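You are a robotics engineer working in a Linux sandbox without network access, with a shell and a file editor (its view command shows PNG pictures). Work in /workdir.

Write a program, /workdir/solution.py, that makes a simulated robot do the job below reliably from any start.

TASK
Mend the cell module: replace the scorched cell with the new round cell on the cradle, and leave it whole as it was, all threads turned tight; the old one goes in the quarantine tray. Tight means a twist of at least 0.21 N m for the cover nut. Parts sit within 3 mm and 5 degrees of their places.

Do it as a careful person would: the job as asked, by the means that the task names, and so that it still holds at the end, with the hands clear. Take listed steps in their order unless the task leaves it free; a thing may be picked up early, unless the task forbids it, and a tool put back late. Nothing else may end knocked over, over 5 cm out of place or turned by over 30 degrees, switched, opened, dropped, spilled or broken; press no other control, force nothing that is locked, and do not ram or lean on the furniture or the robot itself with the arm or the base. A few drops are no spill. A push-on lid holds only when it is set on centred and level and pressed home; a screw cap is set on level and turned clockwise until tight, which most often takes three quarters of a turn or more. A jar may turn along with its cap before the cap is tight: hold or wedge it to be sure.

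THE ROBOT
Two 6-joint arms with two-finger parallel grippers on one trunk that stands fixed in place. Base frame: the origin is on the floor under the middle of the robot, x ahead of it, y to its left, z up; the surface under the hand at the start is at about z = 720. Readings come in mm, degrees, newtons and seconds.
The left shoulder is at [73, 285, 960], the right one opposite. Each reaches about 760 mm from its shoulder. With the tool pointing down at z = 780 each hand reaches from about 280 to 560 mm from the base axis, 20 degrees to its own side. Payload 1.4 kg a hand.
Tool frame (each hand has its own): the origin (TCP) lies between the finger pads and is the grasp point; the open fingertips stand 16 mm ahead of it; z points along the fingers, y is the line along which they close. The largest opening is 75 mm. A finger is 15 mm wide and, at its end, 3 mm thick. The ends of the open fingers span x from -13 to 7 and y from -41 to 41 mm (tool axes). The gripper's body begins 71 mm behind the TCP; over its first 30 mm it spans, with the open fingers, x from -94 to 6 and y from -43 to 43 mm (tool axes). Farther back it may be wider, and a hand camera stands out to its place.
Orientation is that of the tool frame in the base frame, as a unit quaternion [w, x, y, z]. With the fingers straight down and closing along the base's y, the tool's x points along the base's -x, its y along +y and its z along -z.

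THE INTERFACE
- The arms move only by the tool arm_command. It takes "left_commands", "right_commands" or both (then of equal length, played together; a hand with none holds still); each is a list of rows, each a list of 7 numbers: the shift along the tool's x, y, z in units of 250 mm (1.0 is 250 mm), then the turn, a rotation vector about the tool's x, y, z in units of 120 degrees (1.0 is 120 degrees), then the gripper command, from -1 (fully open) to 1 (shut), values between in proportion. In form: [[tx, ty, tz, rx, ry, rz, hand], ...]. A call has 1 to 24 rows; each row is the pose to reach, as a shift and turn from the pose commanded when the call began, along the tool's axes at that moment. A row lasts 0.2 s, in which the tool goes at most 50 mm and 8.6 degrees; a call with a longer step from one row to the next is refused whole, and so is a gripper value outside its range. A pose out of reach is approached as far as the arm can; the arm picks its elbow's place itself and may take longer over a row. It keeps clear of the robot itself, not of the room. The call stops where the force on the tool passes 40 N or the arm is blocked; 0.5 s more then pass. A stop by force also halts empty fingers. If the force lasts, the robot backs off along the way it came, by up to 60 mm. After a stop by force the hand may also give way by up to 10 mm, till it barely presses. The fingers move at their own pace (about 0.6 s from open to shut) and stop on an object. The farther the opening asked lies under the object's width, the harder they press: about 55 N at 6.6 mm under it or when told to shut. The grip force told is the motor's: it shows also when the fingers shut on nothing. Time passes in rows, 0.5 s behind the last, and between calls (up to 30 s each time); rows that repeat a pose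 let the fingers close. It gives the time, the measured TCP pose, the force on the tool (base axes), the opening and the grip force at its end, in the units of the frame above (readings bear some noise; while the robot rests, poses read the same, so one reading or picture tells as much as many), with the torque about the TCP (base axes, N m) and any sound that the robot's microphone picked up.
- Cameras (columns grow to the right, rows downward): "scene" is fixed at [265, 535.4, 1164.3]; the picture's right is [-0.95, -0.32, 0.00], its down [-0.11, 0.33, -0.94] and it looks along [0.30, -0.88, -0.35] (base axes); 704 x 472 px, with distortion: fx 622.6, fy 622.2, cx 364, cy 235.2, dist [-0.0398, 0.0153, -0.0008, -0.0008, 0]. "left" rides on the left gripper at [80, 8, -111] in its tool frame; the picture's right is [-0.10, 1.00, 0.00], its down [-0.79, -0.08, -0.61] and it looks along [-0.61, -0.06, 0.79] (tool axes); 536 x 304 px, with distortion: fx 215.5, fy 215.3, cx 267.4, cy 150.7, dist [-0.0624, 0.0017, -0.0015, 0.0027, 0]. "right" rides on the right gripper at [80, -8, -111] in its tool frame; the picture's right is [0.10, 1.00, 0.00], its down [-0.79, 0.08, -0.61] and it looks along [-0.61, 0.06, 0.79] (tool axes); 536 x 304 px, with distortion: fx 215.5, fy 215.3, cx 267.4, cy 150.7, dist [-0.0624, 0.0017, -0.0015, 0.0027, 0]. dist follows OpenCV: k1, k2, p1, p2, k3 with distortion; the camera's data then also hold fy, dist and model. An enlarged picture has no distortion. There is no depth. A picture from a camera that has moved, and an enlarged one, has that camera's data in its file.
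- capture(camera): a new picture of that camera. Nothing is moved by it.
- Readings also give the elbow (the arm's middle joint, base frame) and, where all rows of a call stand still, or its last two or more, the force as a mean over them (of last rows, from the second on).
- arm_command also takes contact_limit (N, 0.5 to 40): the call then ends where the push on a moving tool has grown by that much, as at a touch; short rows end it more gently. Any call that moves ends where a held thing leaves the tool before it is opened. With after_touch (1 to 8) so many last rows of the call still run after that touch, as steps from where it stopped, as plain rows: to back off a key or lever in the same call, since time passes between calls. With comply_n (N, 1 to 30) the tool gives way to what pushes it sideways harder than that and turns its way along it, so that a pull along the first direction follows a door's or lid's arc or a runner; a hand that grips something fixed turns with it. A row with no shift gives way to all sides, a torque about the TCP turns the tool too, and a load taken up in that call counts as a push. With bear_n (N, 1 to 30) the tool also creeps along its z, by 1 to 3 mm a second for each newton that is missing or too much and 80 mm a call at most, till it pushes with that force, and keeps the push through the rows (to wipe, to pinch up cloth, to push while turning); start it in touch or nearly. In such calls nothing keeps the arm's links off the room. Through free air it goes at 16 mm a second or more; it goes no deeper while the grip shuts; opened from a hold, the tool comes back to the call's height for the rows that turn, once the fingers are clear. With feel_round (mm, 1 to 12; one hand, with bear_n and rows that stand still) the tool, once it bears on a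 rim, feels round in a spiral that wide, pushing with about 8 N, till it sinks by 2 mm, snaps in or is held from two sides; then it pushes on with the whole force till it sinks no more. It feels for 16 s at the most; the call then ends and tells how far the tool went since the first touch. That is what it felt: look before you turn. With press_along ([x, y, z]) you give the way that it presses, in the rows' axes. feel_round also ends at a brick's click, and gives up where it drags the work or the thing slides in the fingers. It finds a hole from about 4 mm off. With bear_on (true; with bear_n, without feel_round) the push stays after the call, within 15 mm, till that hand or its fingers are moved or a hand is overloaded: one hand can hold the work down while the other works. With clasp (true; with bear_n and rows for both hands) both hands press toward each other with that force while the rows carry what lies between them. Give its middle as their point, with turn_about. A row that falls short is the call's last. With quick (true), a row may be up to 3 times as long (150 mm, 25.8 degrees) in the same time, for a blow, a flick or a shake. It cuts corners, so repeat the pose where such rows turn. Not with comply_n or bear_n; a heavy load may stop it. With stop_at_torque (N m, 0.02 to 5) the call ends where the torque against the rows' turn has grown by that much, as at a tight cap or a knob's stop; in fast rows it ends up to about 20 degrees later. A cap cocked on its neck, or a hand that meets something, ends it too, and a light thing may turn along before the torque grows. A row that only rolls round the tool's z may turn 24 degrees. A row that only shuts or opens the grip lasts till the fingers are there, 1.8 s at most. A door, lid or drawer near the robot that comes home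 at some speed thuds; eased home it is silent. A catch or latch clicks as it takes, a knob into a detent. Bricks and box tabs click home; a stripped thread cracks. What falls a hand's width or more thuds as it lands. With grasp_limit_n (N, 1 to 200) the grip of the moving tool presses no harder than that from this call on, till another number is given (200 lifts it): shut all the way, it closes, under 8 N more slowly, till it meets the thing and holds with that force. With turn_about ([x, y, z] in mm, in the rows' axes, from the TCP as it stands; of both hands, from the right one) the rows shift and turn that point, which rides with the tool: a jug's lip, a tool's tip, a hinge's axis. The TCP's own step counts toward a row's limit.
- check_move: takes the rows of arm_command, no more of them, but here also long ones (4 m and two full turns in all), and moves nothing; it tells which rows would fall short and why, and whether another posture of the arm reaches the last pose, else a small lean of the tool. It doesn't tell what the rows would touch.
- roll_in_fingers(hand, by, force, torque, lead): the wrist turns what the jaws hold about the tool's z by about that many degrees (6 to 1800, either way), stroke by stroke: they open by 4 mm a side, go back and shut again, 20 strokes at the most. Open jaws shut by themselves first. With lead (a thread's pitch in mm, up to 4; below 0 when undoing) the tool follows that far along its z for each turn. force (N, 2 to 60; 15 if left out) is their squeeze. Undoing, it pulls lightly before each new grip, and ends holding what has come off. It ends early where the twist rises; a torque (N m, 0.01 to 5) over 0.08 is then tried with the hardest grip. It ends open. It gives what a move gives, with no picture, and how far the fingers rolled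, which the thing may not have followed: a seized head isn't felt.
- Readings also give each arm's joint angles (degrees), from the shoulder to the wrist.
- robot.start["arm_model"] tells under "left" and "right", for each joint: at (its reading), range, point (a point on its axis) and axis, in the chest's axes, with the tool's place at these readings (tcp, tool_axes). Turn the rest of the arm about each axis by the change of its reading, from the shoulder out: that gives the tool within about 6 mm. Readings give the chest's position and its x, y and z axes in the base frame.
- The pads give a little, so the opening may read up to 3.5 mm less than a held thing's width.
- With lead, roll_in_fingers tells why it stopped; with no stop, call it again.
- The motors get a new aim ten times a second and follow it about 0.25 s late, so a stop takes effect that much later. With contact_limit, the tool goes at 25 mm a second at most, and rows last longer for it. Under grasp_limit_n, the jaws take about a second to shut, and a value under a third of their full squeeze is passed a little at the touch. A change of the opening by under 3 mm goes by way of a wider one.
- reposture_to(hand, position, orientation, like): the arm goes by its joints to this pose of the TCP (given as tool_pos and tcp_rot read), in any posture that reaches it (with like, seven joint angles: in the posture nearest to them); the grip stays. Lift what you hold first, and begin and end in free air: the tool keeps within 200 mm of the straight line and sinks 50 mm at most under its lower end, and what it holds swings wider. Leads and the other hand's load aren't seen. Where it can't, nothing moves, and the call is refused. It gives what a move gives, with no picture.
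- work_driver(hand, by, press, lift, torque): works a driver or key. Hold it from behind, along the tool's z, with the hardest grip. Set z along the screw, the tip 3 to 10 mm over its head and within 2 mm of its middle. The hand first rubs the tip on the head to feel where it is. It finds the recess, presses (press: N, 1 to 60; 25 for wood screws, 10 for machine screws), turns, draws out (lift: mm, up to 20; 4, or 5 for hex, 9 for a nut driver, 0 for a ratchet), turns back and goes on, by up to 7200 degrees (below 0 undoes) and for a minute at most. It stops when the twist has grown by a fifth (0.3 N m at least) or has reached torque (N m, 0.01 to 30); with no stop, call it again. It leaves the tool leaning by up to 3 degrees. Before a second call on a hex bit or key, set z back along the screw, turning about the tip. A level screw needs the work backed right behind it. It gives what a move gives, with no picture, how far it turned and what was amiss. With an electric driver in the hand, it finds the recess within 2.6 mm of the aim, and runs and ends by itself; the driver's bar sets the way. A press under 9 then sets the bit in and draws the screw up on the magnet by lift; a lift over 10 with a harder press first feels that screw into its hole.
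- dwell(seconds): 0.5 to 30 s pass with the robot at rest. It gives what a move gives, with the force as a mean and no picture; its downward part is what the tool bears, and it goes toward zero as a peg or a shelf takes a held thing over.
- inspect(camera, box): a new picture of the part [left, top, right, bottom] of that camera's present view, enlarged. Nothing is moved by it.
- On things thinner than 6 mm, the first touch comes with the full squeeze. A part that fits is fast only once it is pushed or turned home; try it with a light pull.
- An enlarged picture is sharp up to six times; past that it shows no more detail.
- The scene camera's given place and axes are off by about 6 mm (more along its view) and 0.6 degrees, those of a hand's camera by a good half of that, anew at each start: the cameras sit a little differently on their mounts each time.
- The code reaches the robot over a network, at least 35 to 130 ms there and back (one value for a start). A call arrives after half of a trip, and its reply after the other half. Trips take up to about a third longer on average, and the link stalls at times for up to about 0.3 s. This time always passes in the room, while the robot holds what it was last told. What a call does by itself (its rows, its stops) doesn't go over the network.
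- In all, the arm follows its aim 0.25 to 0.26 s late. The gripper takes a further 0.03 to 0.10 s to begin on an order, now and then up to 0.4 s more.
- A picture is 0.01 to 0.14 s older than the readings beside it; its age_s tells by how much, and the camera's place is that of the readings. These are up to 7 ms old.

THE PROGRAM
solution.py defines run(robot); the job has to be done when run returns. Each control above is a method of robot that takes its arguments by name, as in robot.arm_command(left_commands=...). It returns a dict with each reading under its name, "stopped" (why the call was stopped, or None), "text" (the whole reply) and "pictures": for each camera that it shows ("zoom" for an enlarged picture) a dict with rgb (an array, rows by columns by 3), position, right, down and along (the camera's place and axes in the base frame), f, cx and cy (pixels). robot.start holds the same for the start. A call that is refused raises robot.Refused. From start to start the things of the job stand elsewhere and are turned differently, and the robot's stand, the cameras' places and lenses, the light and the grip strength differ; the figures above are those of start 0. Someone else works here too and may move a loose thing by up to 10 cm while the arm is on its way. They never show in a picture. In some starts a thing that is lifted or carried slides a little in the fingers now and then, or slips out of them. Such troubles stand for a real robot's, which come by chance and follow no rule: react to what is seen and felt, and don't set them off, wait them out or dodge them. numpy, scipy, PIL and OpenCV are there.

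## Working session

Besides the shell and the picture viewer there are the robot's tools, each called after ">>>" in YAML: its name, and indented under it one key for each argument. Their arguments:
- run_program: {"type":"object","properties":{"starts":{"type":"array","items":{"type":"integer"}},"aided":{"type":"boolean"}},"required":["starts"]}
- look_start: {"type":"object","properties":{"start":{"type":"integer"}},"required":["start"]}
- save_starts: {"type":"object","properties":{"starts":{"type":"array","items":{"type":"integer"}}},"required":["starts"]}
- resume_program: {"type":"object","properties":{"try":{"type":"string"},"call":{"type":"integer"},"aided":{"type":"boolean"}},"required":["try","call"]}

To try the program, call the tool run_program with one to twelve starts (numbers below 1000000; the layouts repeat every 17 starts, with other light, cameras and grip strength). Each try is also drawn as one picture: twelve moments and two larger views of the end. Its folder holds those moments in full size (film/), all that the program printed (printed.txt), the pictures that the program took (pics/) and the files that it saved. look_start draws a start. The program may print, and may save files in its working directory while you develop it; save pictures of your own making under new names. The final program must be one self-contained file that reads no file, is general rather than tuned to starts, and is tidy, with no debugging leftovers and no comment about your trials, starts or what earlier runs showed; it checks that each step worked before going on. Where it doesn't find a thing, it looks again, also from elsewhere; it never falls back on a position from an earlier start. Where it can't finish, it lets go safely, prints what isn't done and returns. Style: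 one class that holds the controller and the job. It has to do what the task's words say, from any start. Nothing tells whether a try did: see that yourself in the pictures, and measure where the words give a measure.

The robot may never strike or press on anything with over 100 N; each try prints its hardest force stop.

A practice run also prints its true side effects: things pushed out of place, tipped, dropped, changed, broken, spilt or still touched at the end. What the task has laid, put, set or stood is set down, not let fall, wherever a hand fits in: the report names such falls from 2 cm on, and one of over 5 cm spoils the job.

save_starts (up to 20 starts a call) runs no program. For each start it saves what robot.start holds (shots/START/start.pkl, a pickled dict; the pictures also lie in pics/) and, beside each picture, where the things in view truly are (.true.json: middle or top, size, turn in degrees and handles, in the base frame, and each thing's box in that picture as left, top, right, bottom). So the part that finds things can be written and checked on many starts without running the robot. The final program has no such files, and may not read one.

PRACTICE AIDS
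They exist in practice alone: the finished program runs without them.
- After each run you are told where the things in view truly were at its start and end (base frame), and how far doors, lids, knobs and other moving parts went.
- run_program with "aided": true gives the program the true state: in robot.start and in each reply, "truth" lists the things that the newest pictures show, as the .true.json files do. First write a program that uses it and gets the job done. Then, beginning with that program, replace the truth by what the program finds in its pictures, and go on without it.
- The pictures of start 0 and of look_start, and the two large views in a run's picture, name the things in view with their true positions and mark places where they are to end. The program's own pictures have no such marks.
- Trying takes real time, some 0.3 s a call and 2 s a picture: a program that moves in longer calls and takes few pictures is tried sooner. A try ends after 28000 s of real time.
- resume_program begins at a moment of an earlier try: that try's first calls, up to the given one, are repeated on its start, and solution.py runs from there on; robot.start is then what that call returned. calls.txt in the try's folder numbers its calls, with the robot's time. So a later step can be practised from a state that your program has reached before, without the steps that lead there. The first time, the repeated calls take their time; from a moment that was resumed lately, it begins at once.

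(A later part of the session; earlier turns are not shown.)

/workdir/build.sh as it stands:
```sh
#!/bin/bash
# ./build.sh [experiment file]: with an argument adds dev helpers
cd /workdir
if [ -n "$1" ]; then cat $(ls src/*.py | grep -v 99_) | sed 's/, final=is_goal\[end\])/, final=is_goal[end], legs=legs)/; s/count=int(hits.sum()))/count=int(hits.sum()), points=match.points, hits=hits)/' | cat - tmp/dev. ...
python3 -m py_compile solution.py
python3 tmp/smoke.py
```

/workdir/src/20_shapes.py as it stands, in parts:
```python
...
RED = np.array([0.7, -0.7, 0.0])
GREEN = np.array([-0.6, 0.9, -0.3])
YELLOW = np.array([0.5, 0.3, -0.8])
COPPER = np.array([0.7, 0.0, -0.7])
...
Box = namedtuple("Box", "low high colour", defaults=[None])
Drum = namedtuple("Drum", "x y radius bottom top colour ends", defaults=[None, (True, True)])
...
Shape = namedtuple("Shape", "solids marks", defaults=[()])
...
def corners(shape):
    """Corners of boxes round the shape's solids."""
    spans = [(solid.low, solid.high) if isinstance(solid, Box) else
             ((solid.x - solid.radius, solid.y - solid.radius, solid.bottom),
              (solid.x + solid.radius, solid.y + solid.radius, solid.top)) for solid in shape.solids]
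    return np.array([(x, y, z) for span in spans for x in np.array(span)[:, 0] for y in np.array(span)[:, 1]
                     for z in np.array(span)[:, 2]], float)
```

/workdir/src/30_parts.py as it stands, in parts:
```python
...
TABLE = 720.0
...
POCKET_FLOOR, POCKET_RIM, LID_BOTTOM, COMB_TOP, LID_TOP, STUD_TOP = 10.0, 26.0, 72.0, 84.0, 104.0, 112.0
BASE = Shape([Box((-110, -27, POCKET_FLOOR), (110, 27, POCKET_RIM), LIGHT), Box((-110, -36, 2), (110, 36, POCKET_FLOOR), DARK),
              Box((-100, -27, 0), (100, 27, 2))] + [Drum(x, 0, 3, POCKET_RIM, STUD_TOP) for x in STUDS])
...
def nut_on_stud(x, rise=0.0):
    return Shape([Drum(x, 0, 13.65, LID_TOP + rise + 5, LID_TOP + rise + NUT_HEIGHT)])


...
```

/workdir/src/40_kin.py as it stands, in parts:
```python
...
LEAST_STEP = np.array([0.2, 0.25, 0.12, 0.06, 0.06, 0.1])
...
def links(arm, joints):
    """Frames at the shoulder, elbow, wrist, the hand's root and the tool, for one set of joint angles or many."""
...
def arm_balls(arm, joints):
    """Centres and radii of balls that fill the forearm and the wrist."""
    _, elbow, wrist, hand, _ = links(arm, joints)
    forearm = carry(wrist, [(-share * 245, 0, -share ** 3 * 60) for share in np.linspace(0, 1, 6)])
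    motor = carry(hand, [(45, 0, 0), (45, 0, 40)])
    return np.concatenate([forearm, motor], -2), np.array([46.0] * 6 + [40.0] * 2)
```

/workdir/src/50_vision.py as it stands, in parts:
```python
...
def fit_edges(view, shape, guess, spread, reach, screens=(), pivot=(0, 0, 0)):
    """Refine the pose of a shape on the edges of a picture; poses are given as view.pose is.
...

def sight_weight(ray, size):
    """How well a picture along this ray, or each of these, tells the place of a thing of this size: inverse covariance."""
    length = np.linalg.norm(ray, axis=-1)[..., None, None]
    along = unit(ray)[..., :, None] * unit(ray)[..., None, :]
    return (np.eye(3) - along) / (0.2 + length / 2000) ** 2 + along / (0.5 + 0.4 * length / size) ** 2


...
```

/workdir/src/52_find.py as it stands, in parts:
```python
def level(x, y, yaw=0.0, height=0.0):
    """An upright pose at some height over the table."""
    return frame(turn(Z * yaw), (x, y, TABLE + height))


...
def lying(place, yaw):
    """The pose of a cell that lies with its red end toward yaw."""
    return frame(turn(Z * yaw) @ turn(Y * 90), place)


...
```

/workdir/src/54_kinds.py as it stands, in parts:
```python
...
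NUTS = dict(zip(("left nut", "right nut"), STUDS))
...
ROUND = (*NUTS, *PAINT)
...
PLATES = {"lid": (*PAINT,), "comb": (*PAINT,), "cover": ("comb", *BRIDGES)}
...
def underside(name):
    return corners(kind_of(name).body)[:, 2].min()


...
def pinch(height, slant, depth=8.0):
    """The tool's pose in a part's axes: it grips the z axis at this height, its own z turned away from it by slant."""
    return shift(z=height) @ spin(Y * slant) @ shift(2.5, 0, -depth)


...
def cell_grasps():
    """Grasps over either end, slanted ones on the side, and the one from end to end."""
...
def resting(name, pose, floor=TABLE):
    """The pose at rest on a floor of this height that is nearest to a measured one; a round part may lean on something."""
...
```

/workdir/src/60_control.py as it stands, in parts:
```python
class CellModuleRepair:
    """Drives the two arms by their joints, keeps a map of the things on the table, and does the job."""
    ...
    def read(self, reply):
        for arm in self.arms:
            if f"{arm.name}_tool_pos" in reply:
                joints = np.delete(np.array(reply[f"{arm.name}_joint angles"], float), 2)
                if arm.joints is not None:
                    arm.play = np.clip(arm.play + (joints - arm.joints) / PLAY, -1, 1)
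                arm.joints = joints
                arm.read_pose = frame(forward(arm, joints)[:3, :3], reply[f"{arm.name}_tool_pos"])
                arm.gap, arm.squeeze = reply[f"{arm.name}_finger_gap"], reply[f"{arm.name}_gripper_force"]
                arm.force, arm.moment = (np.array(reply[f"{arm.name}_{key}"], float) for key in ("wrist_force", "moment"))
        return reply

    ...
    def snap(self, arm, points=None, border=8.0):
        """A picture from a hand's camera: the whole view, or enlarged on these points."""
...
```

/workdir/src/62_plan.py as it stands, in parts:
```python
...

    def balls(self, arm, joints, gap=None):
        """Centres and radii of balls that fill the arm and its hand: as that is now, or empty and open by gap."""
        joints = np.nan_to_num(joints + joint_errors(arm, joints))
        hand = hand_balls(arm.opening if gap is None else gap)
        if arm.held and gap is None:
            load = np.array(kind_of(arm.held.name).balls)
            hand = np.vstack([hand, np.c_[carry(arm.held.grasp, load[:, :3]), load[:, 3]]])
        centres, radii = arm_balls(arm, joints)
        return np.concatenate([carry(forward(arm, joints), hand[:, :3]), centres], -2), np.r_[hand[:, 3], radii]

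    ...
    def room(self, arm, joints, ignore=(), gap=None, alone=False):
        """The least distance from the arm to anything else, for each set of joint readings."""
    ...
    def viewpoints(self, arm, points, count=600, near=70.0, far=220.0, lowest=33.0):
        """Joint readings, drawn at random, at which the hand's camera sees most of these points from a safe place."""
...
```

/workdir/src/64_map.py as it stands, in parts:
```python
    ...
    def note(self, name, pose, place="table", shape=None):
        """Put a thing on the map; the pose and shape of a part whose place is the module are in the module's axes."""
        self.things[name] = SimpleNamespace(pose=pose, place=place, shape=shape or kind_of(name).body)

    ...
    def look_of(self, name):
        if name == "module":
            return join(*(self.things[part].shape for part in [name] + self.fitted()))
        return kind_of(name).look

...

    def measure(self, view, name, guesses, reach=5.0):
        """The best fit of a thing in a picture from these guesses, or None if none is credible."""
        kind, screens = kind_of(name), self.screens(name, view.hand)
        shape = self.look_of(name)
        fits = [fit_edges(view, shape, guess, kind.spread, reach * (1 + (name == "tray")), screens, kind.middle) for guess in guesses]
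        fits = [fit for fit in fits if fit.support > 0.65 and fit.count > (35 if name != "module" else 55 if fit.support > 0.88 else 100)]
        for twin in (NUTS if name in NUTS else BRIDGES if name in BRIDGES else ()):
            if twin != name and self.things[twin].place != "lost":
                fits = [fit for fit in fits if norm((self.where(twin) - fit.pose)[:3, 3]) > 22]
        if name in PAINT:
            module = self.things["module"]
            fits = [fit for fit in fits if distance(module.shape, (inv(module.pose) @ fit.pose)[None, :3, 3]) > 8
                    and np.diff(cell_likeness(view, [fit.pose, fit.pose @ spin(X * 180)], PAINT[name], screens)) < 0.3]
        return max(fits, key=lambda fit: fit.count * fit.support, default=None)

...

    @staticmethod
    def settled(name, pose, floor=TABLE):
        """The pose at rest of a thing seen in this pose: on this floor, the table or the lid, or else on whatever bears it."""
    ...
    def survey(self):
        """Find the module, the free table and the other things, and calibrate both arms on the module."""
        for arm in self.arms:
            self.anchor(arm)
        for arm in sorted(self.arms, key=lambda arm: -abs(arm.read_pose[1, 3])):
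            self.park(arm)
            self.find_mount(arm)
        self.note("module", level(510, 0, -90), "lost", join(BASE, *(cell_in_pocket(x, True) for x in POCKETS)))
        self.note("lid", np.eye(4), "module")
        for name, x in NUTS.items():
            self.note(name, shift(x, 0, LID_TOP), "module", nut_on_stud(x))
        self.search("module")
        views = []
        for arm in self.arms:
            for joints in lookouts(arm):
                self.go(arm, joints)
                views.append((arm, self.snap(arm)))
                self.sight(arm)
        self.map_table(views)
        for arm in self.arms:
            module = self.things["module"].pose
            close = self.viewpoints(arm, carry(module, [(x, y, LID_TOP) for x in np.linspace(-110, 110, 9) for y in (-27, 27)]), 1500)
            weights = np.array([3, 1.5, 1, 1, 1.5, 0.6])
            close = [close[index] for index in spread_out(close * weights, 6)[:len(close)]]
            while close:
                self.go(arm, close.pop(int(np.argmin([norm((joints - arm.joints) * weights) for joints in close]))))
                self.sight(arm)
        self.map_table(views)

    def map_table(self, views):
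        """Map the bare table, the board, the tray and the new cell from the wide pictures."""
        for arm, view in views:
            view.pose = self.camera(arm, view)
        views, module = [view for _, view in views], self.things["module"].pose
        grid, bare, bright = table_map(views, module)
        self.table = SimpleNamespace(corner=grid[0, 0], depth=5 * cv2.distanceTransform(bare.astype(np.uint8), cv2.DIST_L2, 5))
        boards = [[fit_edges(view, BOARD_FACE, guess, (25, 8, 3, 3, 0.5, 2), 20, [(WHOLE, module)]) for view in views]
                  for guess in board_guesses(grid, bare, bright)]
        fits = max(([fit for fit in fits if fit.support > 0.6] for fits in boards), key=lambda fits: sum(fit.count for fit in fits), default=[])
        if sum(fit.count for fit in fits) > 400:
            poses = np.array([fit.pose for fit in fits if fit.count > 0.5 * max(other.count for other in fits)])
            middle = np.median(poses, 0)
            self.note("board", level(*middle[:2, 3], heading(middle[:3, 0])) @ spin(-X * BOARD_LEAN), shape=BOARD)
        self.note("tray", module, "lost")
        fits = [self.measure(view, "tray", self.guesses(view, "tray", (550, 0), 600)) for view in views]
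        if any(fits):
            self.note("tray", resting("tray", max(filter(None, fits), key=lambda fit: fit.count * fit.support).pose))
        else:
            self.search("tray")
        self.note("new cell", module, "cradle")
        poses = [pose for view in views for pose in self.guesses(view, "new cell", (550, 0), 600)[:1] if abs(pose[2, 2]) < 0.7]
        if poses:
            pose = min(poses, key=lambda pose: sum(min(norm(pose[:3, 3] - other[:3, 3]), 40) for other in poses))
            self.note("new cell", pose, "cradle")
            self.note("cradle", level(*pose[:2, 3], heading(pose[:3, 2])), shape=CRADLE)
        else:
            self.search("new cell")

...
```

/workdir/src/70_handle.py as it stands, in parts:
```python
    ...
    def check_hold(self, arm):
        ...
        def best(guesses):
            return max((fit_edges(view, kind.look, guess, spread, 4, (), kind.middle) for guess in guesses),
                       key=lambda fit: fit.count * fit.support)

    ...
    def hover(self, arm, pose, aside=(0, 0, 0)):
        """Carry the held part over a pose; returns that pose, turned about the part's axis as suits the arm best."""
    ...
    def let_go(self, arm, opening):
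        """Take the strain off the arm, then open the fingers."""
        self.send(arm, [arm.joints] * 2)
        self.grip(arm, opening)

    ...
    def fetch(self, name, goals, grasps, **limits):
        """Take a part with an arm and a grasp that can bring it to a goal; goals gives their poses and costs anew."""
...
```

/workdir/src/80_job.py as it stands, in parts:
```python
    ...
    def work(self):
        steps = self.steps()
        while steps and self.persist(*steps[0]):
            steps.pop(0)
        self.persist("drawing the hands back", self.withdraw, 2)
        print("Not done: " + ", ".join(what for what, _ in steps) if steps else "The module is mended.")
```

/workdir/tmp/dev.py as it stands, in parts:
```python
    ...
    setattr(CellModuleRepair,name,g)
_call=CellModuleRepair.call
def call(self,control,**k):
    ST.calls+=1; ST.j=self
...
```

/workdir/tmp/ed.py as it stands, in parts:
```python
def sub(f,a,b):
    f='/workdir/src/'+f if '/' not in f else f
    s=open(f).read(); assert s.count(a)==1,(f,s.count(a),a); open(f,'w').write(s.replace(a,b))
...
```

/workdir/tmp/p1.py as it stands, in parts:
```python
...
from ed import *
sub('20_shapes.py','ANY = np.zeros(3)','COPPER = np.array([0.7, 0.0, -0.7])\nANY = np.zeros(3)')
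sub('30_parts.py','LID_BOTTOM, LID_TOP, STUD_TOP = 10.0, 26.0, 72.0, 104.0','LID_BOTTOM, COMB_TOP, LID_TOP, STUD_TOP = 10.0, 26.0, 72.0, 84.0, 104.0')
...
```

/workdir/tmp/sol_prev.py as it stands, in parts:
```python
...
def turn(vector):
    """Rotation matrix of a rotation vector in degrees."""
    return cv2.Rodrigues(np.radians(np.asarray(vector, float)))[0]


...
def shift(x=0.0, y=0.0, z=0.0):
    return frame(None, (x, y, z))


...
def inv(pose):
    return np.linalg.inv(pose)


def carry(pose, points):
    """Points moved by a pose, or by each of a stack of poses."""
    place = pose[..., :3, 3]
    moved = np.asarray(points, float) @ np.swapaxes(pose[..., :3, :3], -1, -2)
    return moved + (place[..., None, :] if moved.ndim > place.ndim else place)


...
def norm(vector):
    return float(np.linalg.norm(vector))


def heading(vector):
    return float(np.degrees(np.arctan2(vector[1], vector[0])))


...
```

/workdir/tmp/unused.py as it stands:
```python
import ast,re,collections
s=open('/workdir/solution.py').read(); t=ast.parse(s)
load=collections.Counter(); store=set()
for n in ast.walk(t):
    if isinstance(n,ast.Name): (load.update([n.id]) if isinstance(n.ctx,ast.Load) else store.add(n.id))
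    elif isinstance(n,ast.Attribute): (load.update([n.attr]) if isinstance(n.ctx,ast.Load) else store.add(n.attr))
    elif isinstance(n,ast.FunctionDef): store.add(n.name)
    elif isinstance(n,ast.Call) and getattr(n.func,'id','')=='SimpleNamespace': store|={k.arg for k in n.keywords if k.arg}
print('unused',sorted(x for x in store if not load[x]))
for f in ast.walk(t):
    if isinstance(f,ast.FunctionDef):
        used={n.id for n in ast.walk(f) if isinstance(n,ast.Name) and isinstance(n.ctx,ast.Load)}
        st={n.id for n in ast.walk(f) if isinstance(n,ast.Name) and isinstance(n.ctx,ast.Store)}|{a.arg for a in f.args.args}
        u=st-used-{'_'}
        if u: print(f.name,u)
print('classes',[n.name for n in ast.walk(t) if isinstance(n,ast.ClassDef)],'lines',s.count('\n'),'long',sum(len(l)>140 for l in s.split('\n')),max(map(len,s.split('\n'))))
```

```bash
cd /workdir; awk 'length>128{print FILENAME": "FNR": "$0}' src/*.py
```

```text
src/40_kin.py: 125:     fingers = [Box((back, low, -71), (6, low + thick, tip)) for back, tip, thick in steps for low in (gap / 2, -gap / 2 - thick)]
src/40_kin.py: 126:     return Shape(fingers + [Box((-96, -46, -105), (7, 46, -66)), Box((0, -20, -137), (103, 20, -103)), Drum(-44, 0, 36, -240, -100)])
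src/52_find.py: 85:     return [level(*patch.middle[:2], height=floor) for patch, smear in zip(patches, smears) if patch.length < max(50, 35 + smear)]
src/54_kinds.py: 65:     poses = [from_above(6.5, lean) for lean in (-32, 5, 25, 46, 60, -46)] + [pinch(11.5, slant) for slant in (70, 90, 110, -70, -90, -110)]
src/54_kinds.py: 77:             grasps += [Grasp(pinch(way * share * np.cos(np.radians(slant)), end + slant, 10), 32.0, 44.0, 6.0) for share in (5, 18)]
src/62_plan.py: 71:             first, second = (end + lift * self.random.uniform(0, 30) + self.random.normal(0, spread, 6) for end in (start, goal))
src/62_plan.py: 147:                 step = np.linalg.lstsq(np.vstack([slopes * moving, np.diag(0.1 / LEAST_STEP)]), np.r_[error, np.zeros(6)], None)[0]
src/64_map.py: 80:         fits = [fit_edges(view, shape, guess, kind.spread, reach * (1 + (name == "tray")), screens, kind.middle) for guess in guesses]
src/64_map.py: 81:         fits = [fit for fit in fits if fit.support > 0.65 and fit.count > (35 if name != "module" else 55 if fit.support > 0.88 else 100)]
src/64_map.py: 100:             fit = self.measure(view, name, [shift(*turn(Z * yaw) @ X * far) @ thing.pose for far in (11, 18) for yaw in range(0, 360, 45)])
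src/64_map.py: 118:         return resting(name, pose, next((height for height in (floor, TABLE, TABLE + LID_TOP) if abs(height - seen) < 14), seen))
src/64_map.py: 277:             close = self.viewpoints(arm, carry(module, [(x, y, LID_TOP) for x in np.linspace(-110, 110, 9) for y in (-27, 27)]), 1500)
src/64_map.py: 294:         fits = max(([fit for fit in fits if fit.support > 0.6] for fits in boards), key=lambda fits: sum(fit.count for fit in fits), default=[])
src/64_map.py: 320:             poses = [level(0, 0, heading(self.things["module"].pose[:3, 0]) + yaw, -underside(name)) for yaw in range(-60, 61, 20)]
src/64_map.py: 326:             poses = [standing(Z * (TABLE + 35), up) for up in (True, False)] + [lying(Z * (TABLE + 16), yaw) for yaw in range(0, 360, 30)]
src/64_map.py: 337:         costs = np.maximum(70 - room, 0) / 8 + np.maximum(70 - inland, 0) / 8 + np.linalg.norm(poses[:, :2, 3] - near[:2], axis=1) / 100
src/64_map.py: 339:             costs += np.maximum(200 - np.linalg.norm((points - self.things["new cell"].pose[:3, 3])[..., :2], axis=2).min(1), 0) / 10
src/66_choose.py: 36:             may_end = (-tools[..., 2, 2] > np.cos(np.radians(steepest + 1))) & (not last or (last[0] is arm and last[1] is grasp))
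src/70_handle.py: 103:         roomy = self.room(arm, arm.joints, [held.name], held.opening + 10) > min(3, self.room(arm, arm.joints, [held.name], held.opening) - 1)
src/72_line.py: 29:         view = self.snap(viewer, np.vstack([carry(pose, corners(kind.look)), around if name in ROUND else carry(module, corners(BASE))]))
src/72_line.py: 34:             return max((fit_edges(view, shape, shift(*offset) @ guess, spread, 3, screens, carry(inv(guess), pivot)) for offset in offsets),
src/72_line.py: 64:         self.settle(arm, shift(z=mouth + 3) @ pose @ inv(grasp), carry(grasp, foot), across=0.5, depth=1.5, tilt=0.5 if name in PLATES else 0.9)
src/75_nuts.py: 28:         """See where the stud leaves the lid, and set the ends of the strokes and the last heading that is far from stretched."""
src/75_nuts.py: 155:                 return self.note(work.name, shift(NUTS[work.name], 0, LID_TOP + work.rise), "module", nut_on_stud(NUTS[work.name]))
src/80_job.py: 109:             arm, pose = self.fetch("new cell", lambda: [(self.things["module"].pose @ self.pocket[0], 0.0)], cell_grasps(), steepest=20)
```

```bash
cd /workdir; python3 - <<'EOF'
import sys; sys.path.insert(0,'tmp')
from ed import *
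sub('20_shapes.py','GREEN = np.array([-0.6, 0.9, -0.3])\n','')
sub('40_kin.py','_, elbow, wrist, hand, _ = links(arm, joints)','wrist, hand = links(arm, joints)[2:4]')
sub('60_control.py','''                arm.gap, arm.squeeze = reply[f"{arm.name}_finger_gap"], reply[f"{arm.name}_gripper_force"]
                arm.force, arm.moment = (np.array(reply[f"{arm.name}_{key}"], float) for key in ("wrist_force", "moment"))
''','''                arm.gap, arm.moment = reply[f"{arm.name}_finger_gap"], np.array(reply[f"{arm.name}_moment"], float)
''')
sub('62_plan.py','''    def balls(self, arm, joints, gap=None):''','''    @staticmethod
    def balls(arm, joints, gap=None):''')
sub('40_kin.py','''    fingers = [Box((back, low, -71), (6, low + thick, tip)) for back, tip, thick in steps for low in (gap / 2, -gap / 2 - thick)]
    return Shape(fingers + [Box((-96, -46, -105), (7, 46, -66)), Box((0, -20, -137), (103, 20, -103)), Drum(-44, 0, 36, -240, -100)])
''','''    fingers = [Box((back, low, -71), (6, low + thick, tip))
               for back, tip, thick in steps for low in (gap / 2, -gap / 2 - thick)]
    body, camera = Box((-96, -46, -105), (7, 46, -66)), Box((0, -20, -137), (103, 20, -103))
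    return Shape(fingers + [body, camera, Drum(-44, 0, 36, -240, -100)])
''')
sub('52_find.py','''    return [level(*patch.middle[:2], height=floor) for patch, smear in zip(patches, smears) if patch.length < max(50, 35 + smear)]
''','''    return [level(*patch.middle[:2], height=floor)
            for patch, smear in zip(patches, smears) if patch.length < max(50, 35 + smear)]
''')
sub('54_kinds.py','(-32, 5, 25, 46, 60, -46)] + [pinch(','(-32, 5, 25, 46, 60, -46)]\n    poses += [pinch(')
sub('54_kinds.py','32.0, 44.0, 6.0) for share in (5, 18)]','32.0, 44.0, 6.0)\n                       for share in (5, 18)]')
sub('62_plan.py','self.random.normal(0, spread, 6) for end in (start, goal))','self.random.normal(0, spread, 6)\n                             for end in (start, goal))')
sub('62_plan.py','''                step = np.linalg.lstsq(np.vstack([slopes * moving, np.diag(0.1 / LEAST_STEP)]), np.r_[error, np.zeros(6)], None)[0]
''','''                damped = np.vstack([slopes * moving, np.diag(0.1 / LEAST_STEP)])
                step = np.linalg.lstsq(damped, np.r_[error, np.zeros(6)], None)[0]
''')
sub('64_map.py','''    def measure(self, view, name, guesses, reach=5.0):''','''    def measure(self, view, name, guesses):''')
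sub('64_map.py','''        shape = self.look_of(name)
        fits = [fit_edges(view, shape, guess, kind.spread, reach * (1 + (name == "tray")), screens, kind.middle) for guess in guesses]
        fits = [fit for fit in fits if fit.support > 0.65 and fit.count > (35 if name != "module" else 55 if fit.support > 0.88 else 100)]
''','''        shape, reach = self.look_of(name), 10.0 if name == "tray" else 5.0
        fits = [fit_edges(view, shape, guess, kind.spread, reach, screens, kind.middle) for guess in guesses]
        fits = [fit for fit in fits
                if fit.support > 0.65 and fit.count > (35 if name != "module" else 55 if fit.support > 0.88 else 100)]
''')
sub('64_map.py','''            fit = self.measure(view, name, [shift(*turn(Z * yaw) @ X * far) @ thing.pose for far in (11, 18) for yaw in range(0, 360, 45)])
''','''            farther = [shift(*turn(Z * yaw) @ X * far) for far in (11, 18) for yaw in range(0, 360, 45)]
            fit = self.measure(view, name, farther @ thing.pose)
''')
sub('64_map.py','''        return resting(name, pose, next((height for height in (floor, TABLE, TABLE + LID_TOP) if abs(height - seen) < 14), seen))
''','''        known = [height for height in (floor, TABLE, TABLE + LID_TOP) if abs(height - seen) < 14]
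        return resting(name, pose, known[0] if known else seen)
''')
sub('64_map.py','''            module = self.things["module"].pose
            close = self.viewpoints(arm, carry(module, [(x, y, LID_TOP) for x in np.linspace(-110, 110, 9) for y in (-27, 27)]), 1500)
''','''            rim = [(x, y, LID_TOP) for x in np.linspace(-110, 110, 9) for y in (-27, 27)]
            close = self.viewpoints(arm, carry(self.things["module"].pose, rim), 1500)
''')
sub('64_map.py','''for fits in boards), key=lambda fits: sum(fit.count for fit in fits), default=[])''','''for fits in boards),
                   key=lambda fits: sum(fit.count for fit in fits), default=[])''')
sub('64_map.py','''            poses = [level(0, 0, heading(self.things["module"].pose[:3, 0]) + yaw, -underside(name)) for yaw in range(-60, 61, 20)]
''','''            along = heading(self.things["module"].pose[:3, 0])
            poses = [level(0, 0, along + yaw, -underside(name)) for yaw in range(-60, 61, 20)]
''')
sub('64_map.py','for up in (True, False)] + [lying(Z * (TABLE + 16), yaw)','for up in (True, False)]\n            poses += [lying(Z * (TABLE + 16), yaw)')
sub('64_map.py','np.maximum(70 - inland, 0) / 8 + np.linalg.norm(','np.maximum(70 - inland, 0) / 8\n        costs += np.linalg.norm(')
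sub('64_map.py','''            costs += np.maximum(200 - np.linalg.norm((points - self.things["new cell"].pose[:3, 3])[..., :2], axis=2).min(1), 0) / 10
''','''            from_cell = np.linalg.norm((points - self.things["new cell"].pose[:3, 3])[..., :2], axis=2).min(1)
            costs += np.maximum(200 - from_cell, 0) / 10
''')
sub('66_choose.py','''            may_end = (-tools[..., 2, 2] > np.cos(np.radians(steepest + 1))) & (not last or (last[0] is arm and last[1] is grasp))
''','''            upright = -tools[..., 2, 2] > np.cos(np.radians(steepest + 1))
            may_end = upright & (not last or (last[0] is arm and last[1] is grasp))
''')
sub('70_handle.py','''        roomy = self.room(arm, arm.joints, [held.name], held.opening + 10) > min(3, self.room(arm, arm.joints, [held.name], held.opening) - 1)
        self.let_go(arm, held.opening + 10 * roomy)
''','''        narrow, wide = (self.room(arm, arm.joints, [held.name], held.opening + more) for more in (0, 10))
        self.let_go(arm, held.opening + 10 * (wide > min(3, narrow - 1)))
''')
sub('72_line.py','''        view = self.snap(viewer, np.vstack([carry(pose, corners(kind.look)), around if name in ROUND else carry(module, corners(BASE))]))
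''','''        setting = around if name in ROUND else carry(module, corners(BASE))
        view = self.snap(viewer, np.vstack([carry(pose, corners(kind.look)), setting]))
''')
sub('72_line.py','''            return max((fit_edges(view, shape, shift(*offset) @ guess, spread, 3, screens, carry(inv(guess), pivot)) for offset in offsets),
                       key=lambda fit: fit.count * fit.support)
''','''            return max((fit_edges(view, shape, shift(*offset) @ guess, spread, 3, screens, carry(inv(guess), pivot))
                        for offset in offsets), key=merit)
''')
sub('72_line.py','carry(grasp, foot), across=0.5, depth=1.5, tilt=0.5 if name in PLATES else 0.9)','carry(grasp, foot), tilt=0.5 if name in PLATES else 0.9)')
sub('75_nuts.py','"""See where the stud leaves the lid, and set the ends of the strokes and the last heading that is far from stretched."""','"""See where the stud leaves the lid; set the strokes\' ends and the last heading that is far from stretched."""')
sub('75_nuts.py','''                return self.note(work.name, shift(NUTS[work.name], 0, LID_TOP + work.rise), "module", nut_on_stud(NUTS[work.name]))
''','''                stud = NUTS[work.name]
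                return self.note(work.name, shift(stud, 0, LID_TOP + work.rise), "module", nut_on_stud(stud))
''')
sub('80_job.py','''            arm, pose = self.fetch("new cell", lambda: [(self.things["module"].pose @ self.pocket[0], 0.0)], cell_grasps(), steepest=20)
            seat = inv(self.things["module"].pose) @ self.hover(arm, pose)
''','''            module = self.things["module"]
            arm, pose = self.fetch("new cell", lambda: [(module.pose @ self.pocket[0], 0.0)], cell_grasps(), steepest=20)
            seat = inv(module.pose) @ self.hover(arm, pose)
''')
# one name for the worth of a fit
sub('50_vision.py','''def sight_weight(ray, size):''','''def merit(fit):
    return fit.count * fit.support


def sight_weight(ray, size):''')
sub('64_map.py','return max(fits, key=lambda fit: fit.count * fit.support, default=None)','return max(fits, key=merit, default=None)')
sub('64_map.py','max(filter(None, fits), key=lambda fit: fit.count * fit.support).pose','max(filter(None, fits), key=merit).pose')
sub('70_handle.py','''for guess in guesses),
                       key=lambda fit: fit.count * fit.support)''','''for guess in guesses), key=merit)''')
sub('/workdir/tmp/dev.py','''_call=CellModuleRepair.call
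''','''_read=CellModuleRepair.read
def read(self,reply):
    for arm in self.arms:
        if f"{arm.name}_tool_pos" in reply: arm.squeeze=reply[f"{arm.name}_gripper_force"]; arm.force=np.array(reply[f"{arm.name}_wrist_force"],float)
    return _read(self,reply)
CellModuleRepair.read=read
_call=CellModuleRepair.call
''')
EOF
grep -n 'self.measure(.*,.*,.*,.*[0-9])' src/*.py; grep -n 'note("module"' src/*.py; ./build.sh; python3 tmp/unused.py; cat tmp/smoke.py
```

```text
src/64_map.py:304:        fits = [self.measure(view, "tray", self.guesses(view, "tray", (550, 0), 600)) for view in views]
src/64_map.py:266:        self.note("module", level(510, 0, -90), "lost", join(BASE, *(cell_in_pocket(x, True) for x in POCKETS)))
smoke ok at reposture_to
unused ['_', '__init__']
classes ['CellModuleRepair'] lines 2365 long 0 128
import pickle,runpy,os,sys,ast,builtins,re
os.makedirs('/tmp/smoke',exist_ok=True); os.chdir('/tmp/smoke')
class R:
    start=pickle.load(open('/workdir/shots/0/start.pkl','rb'))
    class Refused(Exception): pass
    def __getattr__(s,n): print('smoke ok at',n); os._exit(0) if not sys.stdout.flush() else 0
g=runpy.run_path('/workdir/solution.py')
src=open('/workdir/solution.py').read(); tree=ast.parse(src)
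stored={n.id for n in ast.walk(tree) if isinstance(n,ast.Name) and isinstance(n.ctx,ast.Store)}|{a.arg for n in ast.walk(tree) if isinstance(n,ast.arguments) for a in n.args+n.kwonlyargs+[x for x in (n.vararg,n.kwarg) if x]}|{n.name for n in ast.walk(tree) if isinstance(n,(ast.FunctionDef,ast.ExceptHandler,ast.ClassDef))}
bad={n.id for n in ast.walk(tree) if isinstance(n,ast.Name)}-stored-set(g)-set(dir(builtins))
attrs={n.attr for n in ast.walk(tree) if isinstance(n,ast.Attribute) and isinstance(n.value,ast.Name) and n.value.id=='self' and isinstance(n.ctx,ast.Load)}
setat={n.attr for n in ast.walk(tree) if isinstance(n,ast.Attribute) and isinstance(n.ctx,ast.Store)}
bad|=attrs-setat-set(dir(g['CellModuleRepair']))
if bad: print('UNDEFINED',bad)
g['run'](R())
```

```bash
cd /workdir; cp -r src old/src_057; cp solution.py old/solution_057.py
```

```text
(no output)
```

>>> run_program:
  starts: [67,68,69,70,71,72,73,74,75,76,77,78]
  aided: false

```text
start 67: the program ran to its end; ended at 1436 s after 672 calls; force stops 0; side effects: none; picture: runs/057_start67/film.png
truly, at the start (base frame, mm): module base middle [457.0, 121.0, 776.0], turned -48.0 degrees; round cell middle [419.0, 163.0, 765.0], turned -48.0 degrees; round cell middle [469.0, 108.0, 765.0], turned -48.0 degrees; round cell middle [495.0, 80.0, 765.0], turned -48.0 degrees; round cell middle [576.0, -266.0, 741.0], turned 28.0 degrees; cell comb middle [457.0, 121.0, 798.0], turned -48.0 degrees; module cover middle [457.0, 121.0, 814.0], turned -48.0 degrees; cover nut middle [393.0, 191.0, 833.0], turned -48.0 degrees; cover nut middle [520.0, 52.0, 833.0], turned -48.0 degrees; scorched cell middle [444.0, 135.0, 765.0], turned -48.0 degrees; quarantine tray middle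 [625.0, 305.0, 737.0], turned -90.0 degrees
truly, at the end (base frame, mm): module base middle [454.0, 121.0, 776.0], turned -47.0 degrees; round cell middle [416.0, 162.0, 765.0], turned -47.0 degrees; round cell middle [467.0, 107.0, 765.0], turned -47.0 degrees; round cell middle [492.0, 80.0, 765.0], turned -47.0 degrees; round cell middle [442.0, 135.0, 765.0], turned -158.0 degrees; cell comb middle [455.0, 121.0, 798.0], turned -47.0 degrees; module cover middle [454.0, 121.0, 814.0], turned -47.0 degrees; cover nut middle [390.0, 189.0, 833.0], turned 159.0 degrees; cover nut middle [519.0, 52.0, 833.0], turned -110.0 degrees; scorched cell middle [629.0, 305.0, 759.0], turned -1.0 degrees; bin top [625.0, 305.0, 724.0], turned -90.0 degrees; quarantine tray middle [625.0, 305.0, 737.0], turned -90.0 degrees; cradle middle [576.0, -266.0, 726.0], turned -62.0 degrees
Trouble with checking the job: the module lacks its left nut
The module is mended.

start 68: the program ran to its end; ended at 1390 s after 685 calls; force stops 0; side effects: none; picture: runs/057_start68/film.png
truly, at the start (base frame, mm): module base middle [480.0, -216.0, 776.0], turned -123.0 degrees; round cell middle [511.0, -168.0, 765.0], turned -123.0 degrees; round cell middle [470.0, -231.0, 765.0], turned -123.0 degrees; round cell middle [450.0, -263.0, 765.0], turned -123.0 degrees; round cell middle [631.0, -333.0, 741.0], turned 16.0 degrees; cell comb middle [480.0, -216.0, 798.0], turned -123.0 degrees; module cover middle [480.0, -216.0, 814.0], turned -123.0 degrees; cover nut middle [531.0, -137.0, 833.0], turned -123.0 degrees; cover nut middle [429.0, -295.0, 833.0], turned -123.0 degrees; scorched cell middle [490.0, -200.0, 765.0], turned -123.0 degrees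; bin top [590.0, -23.0, 724.0], turned -162.0 degrees; quarantine tray middle [590.0, -23.0, 737.0], turned -162.0 degrees; cradle middle [631.0, -333.0, 726.0], turned -74.0 degrees
truly, at the end (base frame, mm): module base middle [479.0, -214.0, 776.0], turned -123.0 degrees; round cell middle [509.0, -167.0, 765.0], turned -123.0 degrees; round cell middle [469.0, -230.0, 765.0], turned -123.0 degrees; round cell middle [448.0, -261.0, 765.0], turned -123.0 degrees; round cell middle [489.0, -199.0, 765.0], turned 5.0 degrees; cell comb middle [479.0, -215.0, 798.0], turned -123.0 degrees; module cover middle [479.0, -215.0, 814.0], turned -123.0 degrees; cover nut middle [530.0, -136.0, 833.0], turned 140.0 degrees; cover nut middle [428.0, -293.0, 833.0], turned -9.0 degrees; scorched cell middle [594.0, -26.0, 759.0], turned -152.0 degrees; bin top [590.0, -23.0, 724.0], turned -162.0 degrees; cradle middle [631.0, -333.0, 726.0], turned -74.0 degrees
The module is mended.

start 69: the program ran to its end; ended at 1614 s after 738 calls; force stops 0; side effects: none; picture: runs/057_start69/film.png
truly, at the start (base frame, mm): module base middle [529.0, -126.0, 776.0], turned -72.0 degrees; round cell middle [511.0, -72.0, 765.0], turned -72.0 degrees; round cell middle [535.0, -143.0, 765.0], turned -72.0 degrees; round cell middle [546.0, -179.0, 765.0], turned -72.0 degrees; round cell middle [410.0, -393.0, 741.0], turned 17.0 degrees; cell comb middle [529.0, -126.0, 798.0], turned -72.0 degrees; module cover middle [529.0, -126.0, 814.0], turned -72.0 degrees; cover nut middle [500.0, -36.0, 833.0], turned -72.0 degrees; cover nut middle [558.0, -215.0, 833.0], turned -72.0 degrees; scorched cell middle [523.0, -108.0, 765.0], turned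 -72.0 degrees; bin top [452.0, 100.0, 724.0], turned -32.0 degrees; quarantine tray middle [452.0, 100.0, 737.0], turned -32.0 degrees; cradle middle [410.0, -393.0, 726.0], turned -73.0 degrees
truly, at the end (base frame, mm): module base middle [525.0, -128.0, 776.0], turned -73.0 degrees; round cell middle [508.0, -74.0, 765.0], turned -73.0 degrees; round cell middle [530.0, -146.0, 765.0], turned -73.0 degrees; round cell middle [541.0, -181.0, 765.0], turned -74.0 degrees; round cell middle [519.0, -110.0, 765.0], turned 83.0 degrees; cell comb middle [525.0, -127.0, 798.0], turned -73.0 degrees; module cover middle [525.0, -127.0, 814.0], turned -73.0 degrees; cover nut middle [497.0, -38.0, 833.0], turned -40.0 degrees; cover nut middle [552.0, -218.0, 833.0], turned -131.0 degrees; scorched cell middle [457.0, 102.0, 759.0], turned -122.0 degrees; bin top [452.0, 100.0, 724.0], turned -32.0 degrees; cradle middle [411.0, -393.0, 726.0], turned -73.0 degrees; quarantine tray middle [452.0, 100.0, 737.0], turned -32.0 degrees
The module is mended.

start 70: the program ran to its end; ended at 1321 s after 692 calls; force stops 0; side effects: none; picture: runs/057_start70/film.png
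truly, at the start (base frame, mm): module base middle [518.0, -346.0, 776.0], turned -101.0 degrees; round cell middle [529.0, -291.0, 765.0], turned -101.0 degrees; round cell middle [515.0, -365.0, 765.0], turned -101.0 degrees; round cell middle [508.0, -401.0, 765.0], turned -101.0 degrees; round cell middle [675.0, -348.0, 741.0], turned 23.0 degrees; cell comb middle [518.0, -346.0, 798.0], turned -101.0 degrees; module cover middle [518.0, -346.0, 814.0], turned -101.0 degrees; cover nut middle [536.0, -254.0, 833.0], turned -101.0 degrees; cover nut middle [501.0, -439.0, 833.0], turned -101.0 degrees; scorched cell middle [522.0, -328.0, 765.0], turned -101.0 degrees; bin top [458.0, -9.0, 724.0], turned 20.0 degrees; quarantine tray middle [458.0, -9.0, 737.0], turned 20.0 degrees
truly, at the end (base frame, mm): module base middle [511.0, -344.0, 776.0], turned -100.0 degrees; round cell middle [520.0, -289.0, 765.0], turned -100.0 degrees; round cell middle [507.0, -362.0, 765.0], turned -100.0 degrees; round cell middle [501.0, -399.0, 765.0], turned -100.0 degrees; round cell middle [514.0, -326.0, 765.0], turned 58.0 degrees; cell comb middle [511.0, -345.0, 798.0], turned -100.0 degrees; module cover middle [510.0, -345.0, 814.0], turned -100.0 degrees; cover nut middle [528.0, -251.0, 833.0], turned 97.0 degrees; cover nut middle [494.0, -436.0, 833.0], turned -13.0 degrees; scorched cell middle [458.0, -6.0, 759.0], turned -49.0 degrees; bin top [458.0, -9.0, 724.0], turned 20.0 degrees
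The module is mended.

start 71: the program ran to its end; ended at 1484 s after 665 calls; force stops 0; side effects: none; picture: runs/057_start71/film.png
truly, at the start (base frame, mm): module base middle [493.0, -118.0, 776.0], turned -108.0 degrees; round cell middle [511.0, -64.0, 765.0], turned -108.0 degrees; round cell middle [488.0, -136.0, 765.0], turned -108.0 degrees; round cell middle [476.0, -171.0, 765.0], turned -108.0 degrees; round cell middle [461.0, -465.0, 741.0], turned 21.0 degrees; cell comb middle [493.0, -118.0, 798.0], turned -108.0 degrees; module cover middle [493.0, -118.0, 814.0], turned -108.0 degrees; cover nut middle [522.0, -28.0, 833.0], turned -108.0 degrees; cover nut middle [465.0, -207.0, 833.0], turned -108.0 degrees; scorched cell middle [499.0, -100.0, 765.0], turned -108.0 degrees; bin top [525.0, 155.0, 724.0], turned -90.0 degrees; cradle middle [461.0, -465.0, 726.0], turned -69.0 degrees; quarantine tray middle [525.0, 155.0, 737.0], turned -90.0 degrees; leaflet middle [715.0, -192.0, 853.0], turned -101.0 degrees
truly, at the end (base frame, mm): module base middle [491.0, -117.0, 776.0], turned -108.0 degrees; round cell middle [507.0, -64.0, 765.0], turned -108.0 degrees; round cell middle [485.0, -135.0, 765.0], turned -107.0 degrees; round cell middle [474.0, -171.0, 765.0], turned -108.0 degrees; round cell middle [496.0, -100.0, 765.0], turned 146.0 degrees; cell comb middle [491.0, -118.0, 798.0], turned -107.0 degrees; module cover middle [491.0, -118.0, 814.0], turned -107.0 degrees; cover nut middle [519.0, -28.0, 834.0], turned -69.0 degrees; cover nut middle [462.0, -207.0, 833.0], turned -16.0 degrees; scorched cell middle [534.0, 131.0, 759.0], turned -140.0 degrees; bin top [525.0, 155.0, 724.0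], turned -90.0 degrees; cradle middle [460.0, -466.0, 726.0], turned -71.0 degrees; quarantine tray middle [525.0, 155.0, 737.0], turned -90.0 degrees
The module is mended.

start 72: the program ran to its end; ended at 1386 s after 656 calls; force stops 0; side effects: none; picture: runs/057_start72/film.png
truly, at the start (base frame, mm): module base middle [495.0, -180.0, 776.0], turned -110.0 degrees; round cell middle [514.0, -127.0, 765.0], turned -110.0 degrees; round cell middle [489.0, -198.0, 765.0], turned -110.0 degrees; round cell middle [476.0, -233.0, 765.0], turned -110.0 degrees; round cell middle [492.0, -407.0, 741.0], turned 2.0 degrees; cell comb middle [495.0, -180.0, 798.0], turned -110.0 degrees; module cover middle [495.0, -180.0, 814.0], turned -110.0 degrees; cover nut middle [527.0, -92.0, 833.0], turned -110.0 degrees; cover nut middle [463.0, -268.0, 833.0], turned -110.0 degrees; scorched cell middle [501.0, -162.0, 765.0], turned -110.0 degrees; bin top [525.0, 205.0, 724.0], turned -90.0 degrees; cradle middle [492.0, -407.0, 726.0], turned -88.0 degrees; quarantine tray middle [525.0, 205.0, 737.0], turned -90.0 degrees; leaflet middle [713.0, -114.0, 853.0], turned -96.0 degrees
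truly, at the end (base frame, mm): module base middle [489.0, -178.0, 776.0], turned -110.0 degrees; round cell middle [508.0, -125.0, 765.0], turned -111.0 degrees; round cell middle [482.0, -195.0, 765.0], turned -110.0 degrees; round cell middle [469.0, -231.0, 765.0], turned -110.0 degrees; round cell middle [495.0, -160.0, 765.0], turned 69.0 degrees; cell comb middle [489.0, -177.0, 798.0], turned -110.0 degrees; module cover middle [489.0, -178.0, 814.0], turned -110.0 degrees; cover nut middle [522.0, -90.0, 833.0], turned -127.0 degrees; cover nut middle [456.0, -266.0, 833.0], turned -95.0 degrees; scorched cell middle [534.0, 181.0, 759.0], turned -130.0 degrees; bin top [525.0, 205.0, 724.0], turned -90.0 degrees; cradle middle [492.0, -407.0, 726.0], turned -87.0 degrees; quarantine tray middle [525.0, 205.0, 737.0], turned -90.0 degrees
The module is mended.

start 73: the program ran to its end; ended at 1312 s after 625 calls; force stops 0; side effects: none; picture: runs/057_start73/film.png
truly, at the start (base frame, mm): module base middle [491.0, -27.0, 776.0], turned -94.0 degrees; round cell middle [495.0, 30.0, 765.0], turned -94.0 degrees; round cell middle [490.0, -45.0, 765.0], turned -94.0 degrees; round cell middle [487.0, -83.0, 765.0], turned -94.0 degrees; round cell middle [393.0, -298.0, 741.0], turned -5.0 degrees; cell comb middle [491.0, -26.0, 798.0], turned -94.0 degrees; module cover middle [491.0, -26.0, 814.0], turned -94.0 degrees; cover nut middle [498.0, 67.0, 833.0], turned -94.0 degrees; cover nut middle [485.0, -120.0, 833.0], turned -94.0 degrees; scorched cell middle [492.0, -8.0, 765.0], turned -94.0 degrees; bin top [475.0, 205.0, 724.0], turned -90.0 degrees; cradle middle [393.0, -298.0, 726.0], turned -95.0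 degrees; quarantine tray middle [475.0, 205.0, 737.0], turned -90.0 degrees; leaflet middle [708.0, -162.0, 853.0], turned -94.0 degrees
truly, at the end (base frame, mm): module base middle [489.0, -27.0, 776.0], turned -95.0 degrees; round cell middle [494.0, 28.0, 765.0], turned -95.0 degrees; round cell middle [487.0, -46.0, 765.0], turned -95.0 degrees; round cell middle [484.0, -83.0, 765.0], turned -96.0 degrees; round cell middle [490.0, -9.0, 765.0], turned 105.0 degrees; cell comb middle [489.0, -28.0, 798.0], turned -94.0 degrees; module cover middle [489.0, -28.0, 814.0], turned -94.0 degrees; cover nut middle [497.0, 67.0, 833.0], turned -90.0 degrees; cover nut middle [481.0, -121.0, 833.0], turned -74.0 degrees; scorched cell middle [476.0, 206.0, 759.0], turned 40.0 degrees; bin top [475.0, 205.0, 724.0], turned -90.0 degrees; cradle middle [394.0, -298.0, 726.0], turned -95.0 degrees; quarantine tray middle [475.0, 205.0, 737.0], turned -90.0 degrees
The module is mended.

start 74: the program ran to its end; ended at 1686 s after 872 calls; force stops 0; side effects: none; picture: runs/057_start74/film.png
truly, at the start (base frame, mm): module base middle [553.0, 195.0, 776.0], turned -99.0 degrees; round cell middle [562.0, 250.0, 765.0], turned -99.0 degrees; round cell middle [551.0, 176.0, 765.0], turned -99.0 degrees; round cell middle [545.0, 139.0, 765.0], turned -99.0 degrees; round cell middle [674.0, -140.0, 741.0], turned 0.0 degrees; cell comb middle [553.0, 195.0, 798.0], turned -99.0 degrees; module cover middle [553.0, 195.0, 814.0], turned -99.0 degrees; cover nut middle [568.0, 287.0, 833.0], turned -99.0 degrees; cover nut middle [539.0, 102.0, 833.0], turned -99.0 degrees; scorched cell middle [556.0, 213.0, 765.0], turned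 -99.0 degrees; bin top [675.0, 355.0, 724.0], turned -90.0 degrees
truly, at the end (base frame, mm): module base middle [549.0, 195.0, 776.0], turned -98.0 degrees; round cell middle [556.0, 251.0, 765.0], turned -98.0 degrees; round cell middle [546.0, 177.0, 765.0], turned -95.0 degrees; round cell middle [541.0, 139.0, 765.0], turned -97.0 degrees; round cell middle [551.0, 214.0, 765.0], turned -35.0 degrees; cell comb middle [549.0, 195.0, 798.0], turned -98.0 degrees; module cover middle [549.0, 195.0, 814.0], turned -98.0 degrees; cover nut middle [561.0, 288.0, 833.0], turned -73.0 degrees; cover nut middle [536.0, 102.0, 833.0], turned -126.0 degrees; scorched cell middle [682.0, 355.0, 759.0], turned -169.0 degrees; bin top [675.0, 355.0, 724.0], turned -90.0 degrees
The module is mended.

start 75: the program ran to its end; ended at 1677 s after 801 calls; force stops 0; side effects: none; picture: runs/057_start75/film.png
truly, at the start (base frame, mm): module base middle [551.0, 154.0, 776.0], turned -128.0 degrees; round cell middle [586.0, 199.0, 765.0], turned -128.0 degrees; round cell middle [540.0, 139.0, 765.0], turned -128.0 degrees; round cell middle [517.0, 110.0, 765.0], turned -128.0 degrees; round cell middle [664.0, -82.0, 741.0], turned -29.0 degrees; cell comb middle [551.0, 154.0, 798.0], turned -128.0 degrees; module cover middle [551.0, 154.0, 814.0], turned -128.0 degrees; cover nut middle [609.0, 228.0, 833.0], turned -128.0 degrees; cover nut middle [494.0, 80.0, 833.0], turned -128.0 degrees; scorched cell middle [563.0, 169.0, 765.0], turned -128.0 degrees; bin top [625.0, 355.0, 724.0], turned -90.0 degrees; quarantine tray middle [625.0, 355.0, 737.0], turned -90.0 degrees
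truly, at the end (base frame, mm): module base middle [539.0, 159.0, 776.0], turned -128.0 degrees; round cell middle [574.0, 203.0, 765.0], turned -129.0 degrees; round cell middle [527.0, 144.0, 765.0], turned -128.0 degrees; round cell middle [505.0, 114.0, 765.0], turned -129.0 degrees; round cell middle [551.0, 174.0, 765.0], turned -101.0 degrees; cell comb middle [539.0, 158.0, 798.0], turned -128.0 degrees; module cover middle [539.0, 158.0, 814.0], turned -128.0 degrees; cover nut middle [597.0, 233.0, 834.0], turned -66.0 degrees; cover nut middle [481.0, 85.0, 833.0], turned -31.0 degrees; scorched cell middle [631.0, 353.0, 759.0], turned -170.0 degrees; bin top [625.0, 355.0, 724.0], turned -90.0 degrees; quarantine tray middle [625.0, 355.0, 737.0], turned -90.0 degrees
Trouble with fitting the new cell: the left arm cannot reach there
Trouble with fitting the new cell: the left arm cannot reach there
Trouble with fitting the new cell: the left arm cannot reach there
The module is mended.

start 76: the program ran to its end; ended at 1714 s after 734 calls; force stops 0; side effects: none; picture: runs/057_start76/film.png
truly, at the start (base frame, mm): module base middle [517.0, 73.0, 776.0], turned -67.0 degrees; round cell middle [495.0, 124.0, 765.0], turned -67.0 degrees; round cell middle [525.0, 55.0, 765.0], turned -67.0 degrees; round cell middle [539.0, 21.0, 765.0], turned -67.0 degrees; round cell middle [670.0, -166.0, 741.0], turned 3.0 degrees; cell comb middle [517.0, 73.0, 798.0], turned -67.0 degrees; module cover middle [517.0, 73.0, 814.0], turned -67.0 degrees; cover nut middle [481.0, 159.0, 833.0], turned -67.0 degrees; cover nut middle [554.0, -14.0, 833.0], turned -67.0 degrees; scorched cell middle [510.0, 90.0, 765.0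], turned -67.0 degrees; bin top [671.0, 211.0, 724.0], turned 101.0 degrees
truly, at the end (base frame, mm): module base middle [513.0, 73.0, 776.0], turned -70.0 degrees; round cell middle [494.0, 126.0, 765.0], turned -70.0 degrees; round cell middle [520.0, 55.0, 765.0], turned -70.0 degrees; round cell middle [533.0, 20.0, 765.0], turned -70.0 degrees; round cell middle [507.0, 91.0, 765.0], turned -48.0 degrees; cell comb middle [514.0, 72.0, 798.0], turned -70.0 degrees; module cover middle [513.0, 74.0, 814.0], turned -71.0 degrees; cover nut middle [481.0, 161.0, 833.0], turned 124.0 degrees; cover nut middle [545.0, -16.0, 833.0], turned -30.0 degrees; scorched cell middle [670.0, 207.0, 759.0], turned -9.0 degrees; bin top [671.0, 211.0, 724.0], turned 101.0 degrees
The module is mended.

start 77: the program ran to its end; ended at 1550 s after 802 calls; force stops 0; side effects: none; picture: runs/057_start77/film.png
truly, at the start (base frame, mm): module base middle [480.0, -45.0, 776.0], turned -86.0 degrees; round cell middle [477.0, 11.0, 765.0], turned -86.0 degrees; round cell middle [482.0, -64.0, 765.0], turned -86.0 degrees; round cell middle [484.0, -101.0, 765.0], turned -86.0 degrees; round cell middle [534.0, -323.0, 741.0], turned -38.0 degrees; cell comb middle [480.0, -45.0, 798.0], turned -86.0 degrees; module cover middle [480.0, -45.0, 814.0], turned -86.0 degrees; cover nut middle [474.0, 48.0, 833.0], turned -86.0 degrees; cover nut middle [487.0, -139.0, 833.0], turned -86.0 degrees; scorched cell middle [479.0, -27.0, 765.0], turned -86.0 degrees; bin top [680.0, 29.0, 724.0], turned -36.0 degrees; cradle middle [534.0, -323.0, 726.0], turned -128.0 degrees
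truly, at the end (base frame, mm): module base middle [470.0, -43.0, 776.0], turned -83.0 degrees; round cell middle [462.0, 13.0, 765.0], turned -83.0 degrees; round cell middle [472.0, -61.0, 765.0], turned -83.0 degrees; round cell middle [477.0, -98.0, 765.0], turned -83.0 degrees; round cell middle [467.0, -24.0, 765.0], turned 47.0 degrees; cell comb middle [470.0, -42.0, 798.0], turned -83.0 degrees; module cover middle [470.0, -43.0, 814.0], turned -83.0 degrees; cover nut middle [458.0, 51.0, 833.0], turned 29.0 degrees; cover nut middle [481.0, -136.0, 833.0], turned 23.0 degrees; scorched cell middle [686.0, 29.0, 759.0], turned -57.0 degrees; bin top [680.0, 29.0, 724.0], turned -36.0 degrees; cradle middle [534.0, -323.0, 726.0], turned -128.0 degrees
Trouble with putting the lid back: the lid slipped out of the fingers
The module is mended.

start 78: the program ran to its end; ended at 1262 s after 642 calls; force stops 0; side effects: none; picture: runs/057_start78/film.png
truly, at the start (base frame, mm): module base middle [520.0, -217.0, 776.0], turned -64.0 degrees; round cell middle [495.0, -167.0, 765.0], turned -64.0 degrees; round cell middle [529.0, -234.0, 765.0], turned -64.0 degrees; round cell middle [545.0, -267.0, 765.0], turned -64.0 degrees; round cell middle [579.0, -400.0, 741.0], turned 8.0 degrees; cell comb middle [520.0, -217.0, 798.0], turned -64.0 degrees; module cover middle [520.0, -217.0, 814.0], turned -64.0 degrees; cover nut middle [478.0, -133.0, 833.0], turned -64.0 degrees; cover nut middle [562.0, -301.0, 833.0], turned -64.0 degrees; scorched cell middle [512.0, -200.0, 765.0], turned -64.0 degrees; bin top [553.0, 18.0, 724.0], turned -1.0 degrees; quarantine tray middle [553.0, 18.0, 737.0], turned -1.0 degrees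; cradle middle [579.0, -400.0, 726.0], turned -82.0 degrees
truly, at the end (base frame, mm): module base middle [516.0, -218.0, 776.0], turned -62.0 degrees; round cell middle [489.0, -168.0, 765.0], turned -62.0 degrees; round cell middle [525.0, -235.0, 765.0], turned -70.0 degrees; round cell middle [541.0, -267.0, 765.0], turned -62.0 degrees; round cell middle [508.0, -201.0, 765.0], turned -97.0 degrees; cell comb middle [516.0, -217.0, 798.0], turned -62.0 degrees; module cover middle [516.0, -217.0, 814.0], turned -62.0 degrees; cover nut middle [472.0, -135.0, 833.0], turned 128.0 degrees; cover nut middle [560.0, -301.0, 833.0], turned -158.0 degrees; scorched cell middle [559.0, 24.0, 759.0], turned 29.0 degrees; bin top [553.0, 18.0, 724.0], turned -1.0 degrees; cradle middle [586.0, -399.0, 726.0], turned -83.0 degrees
The module is mended.
```

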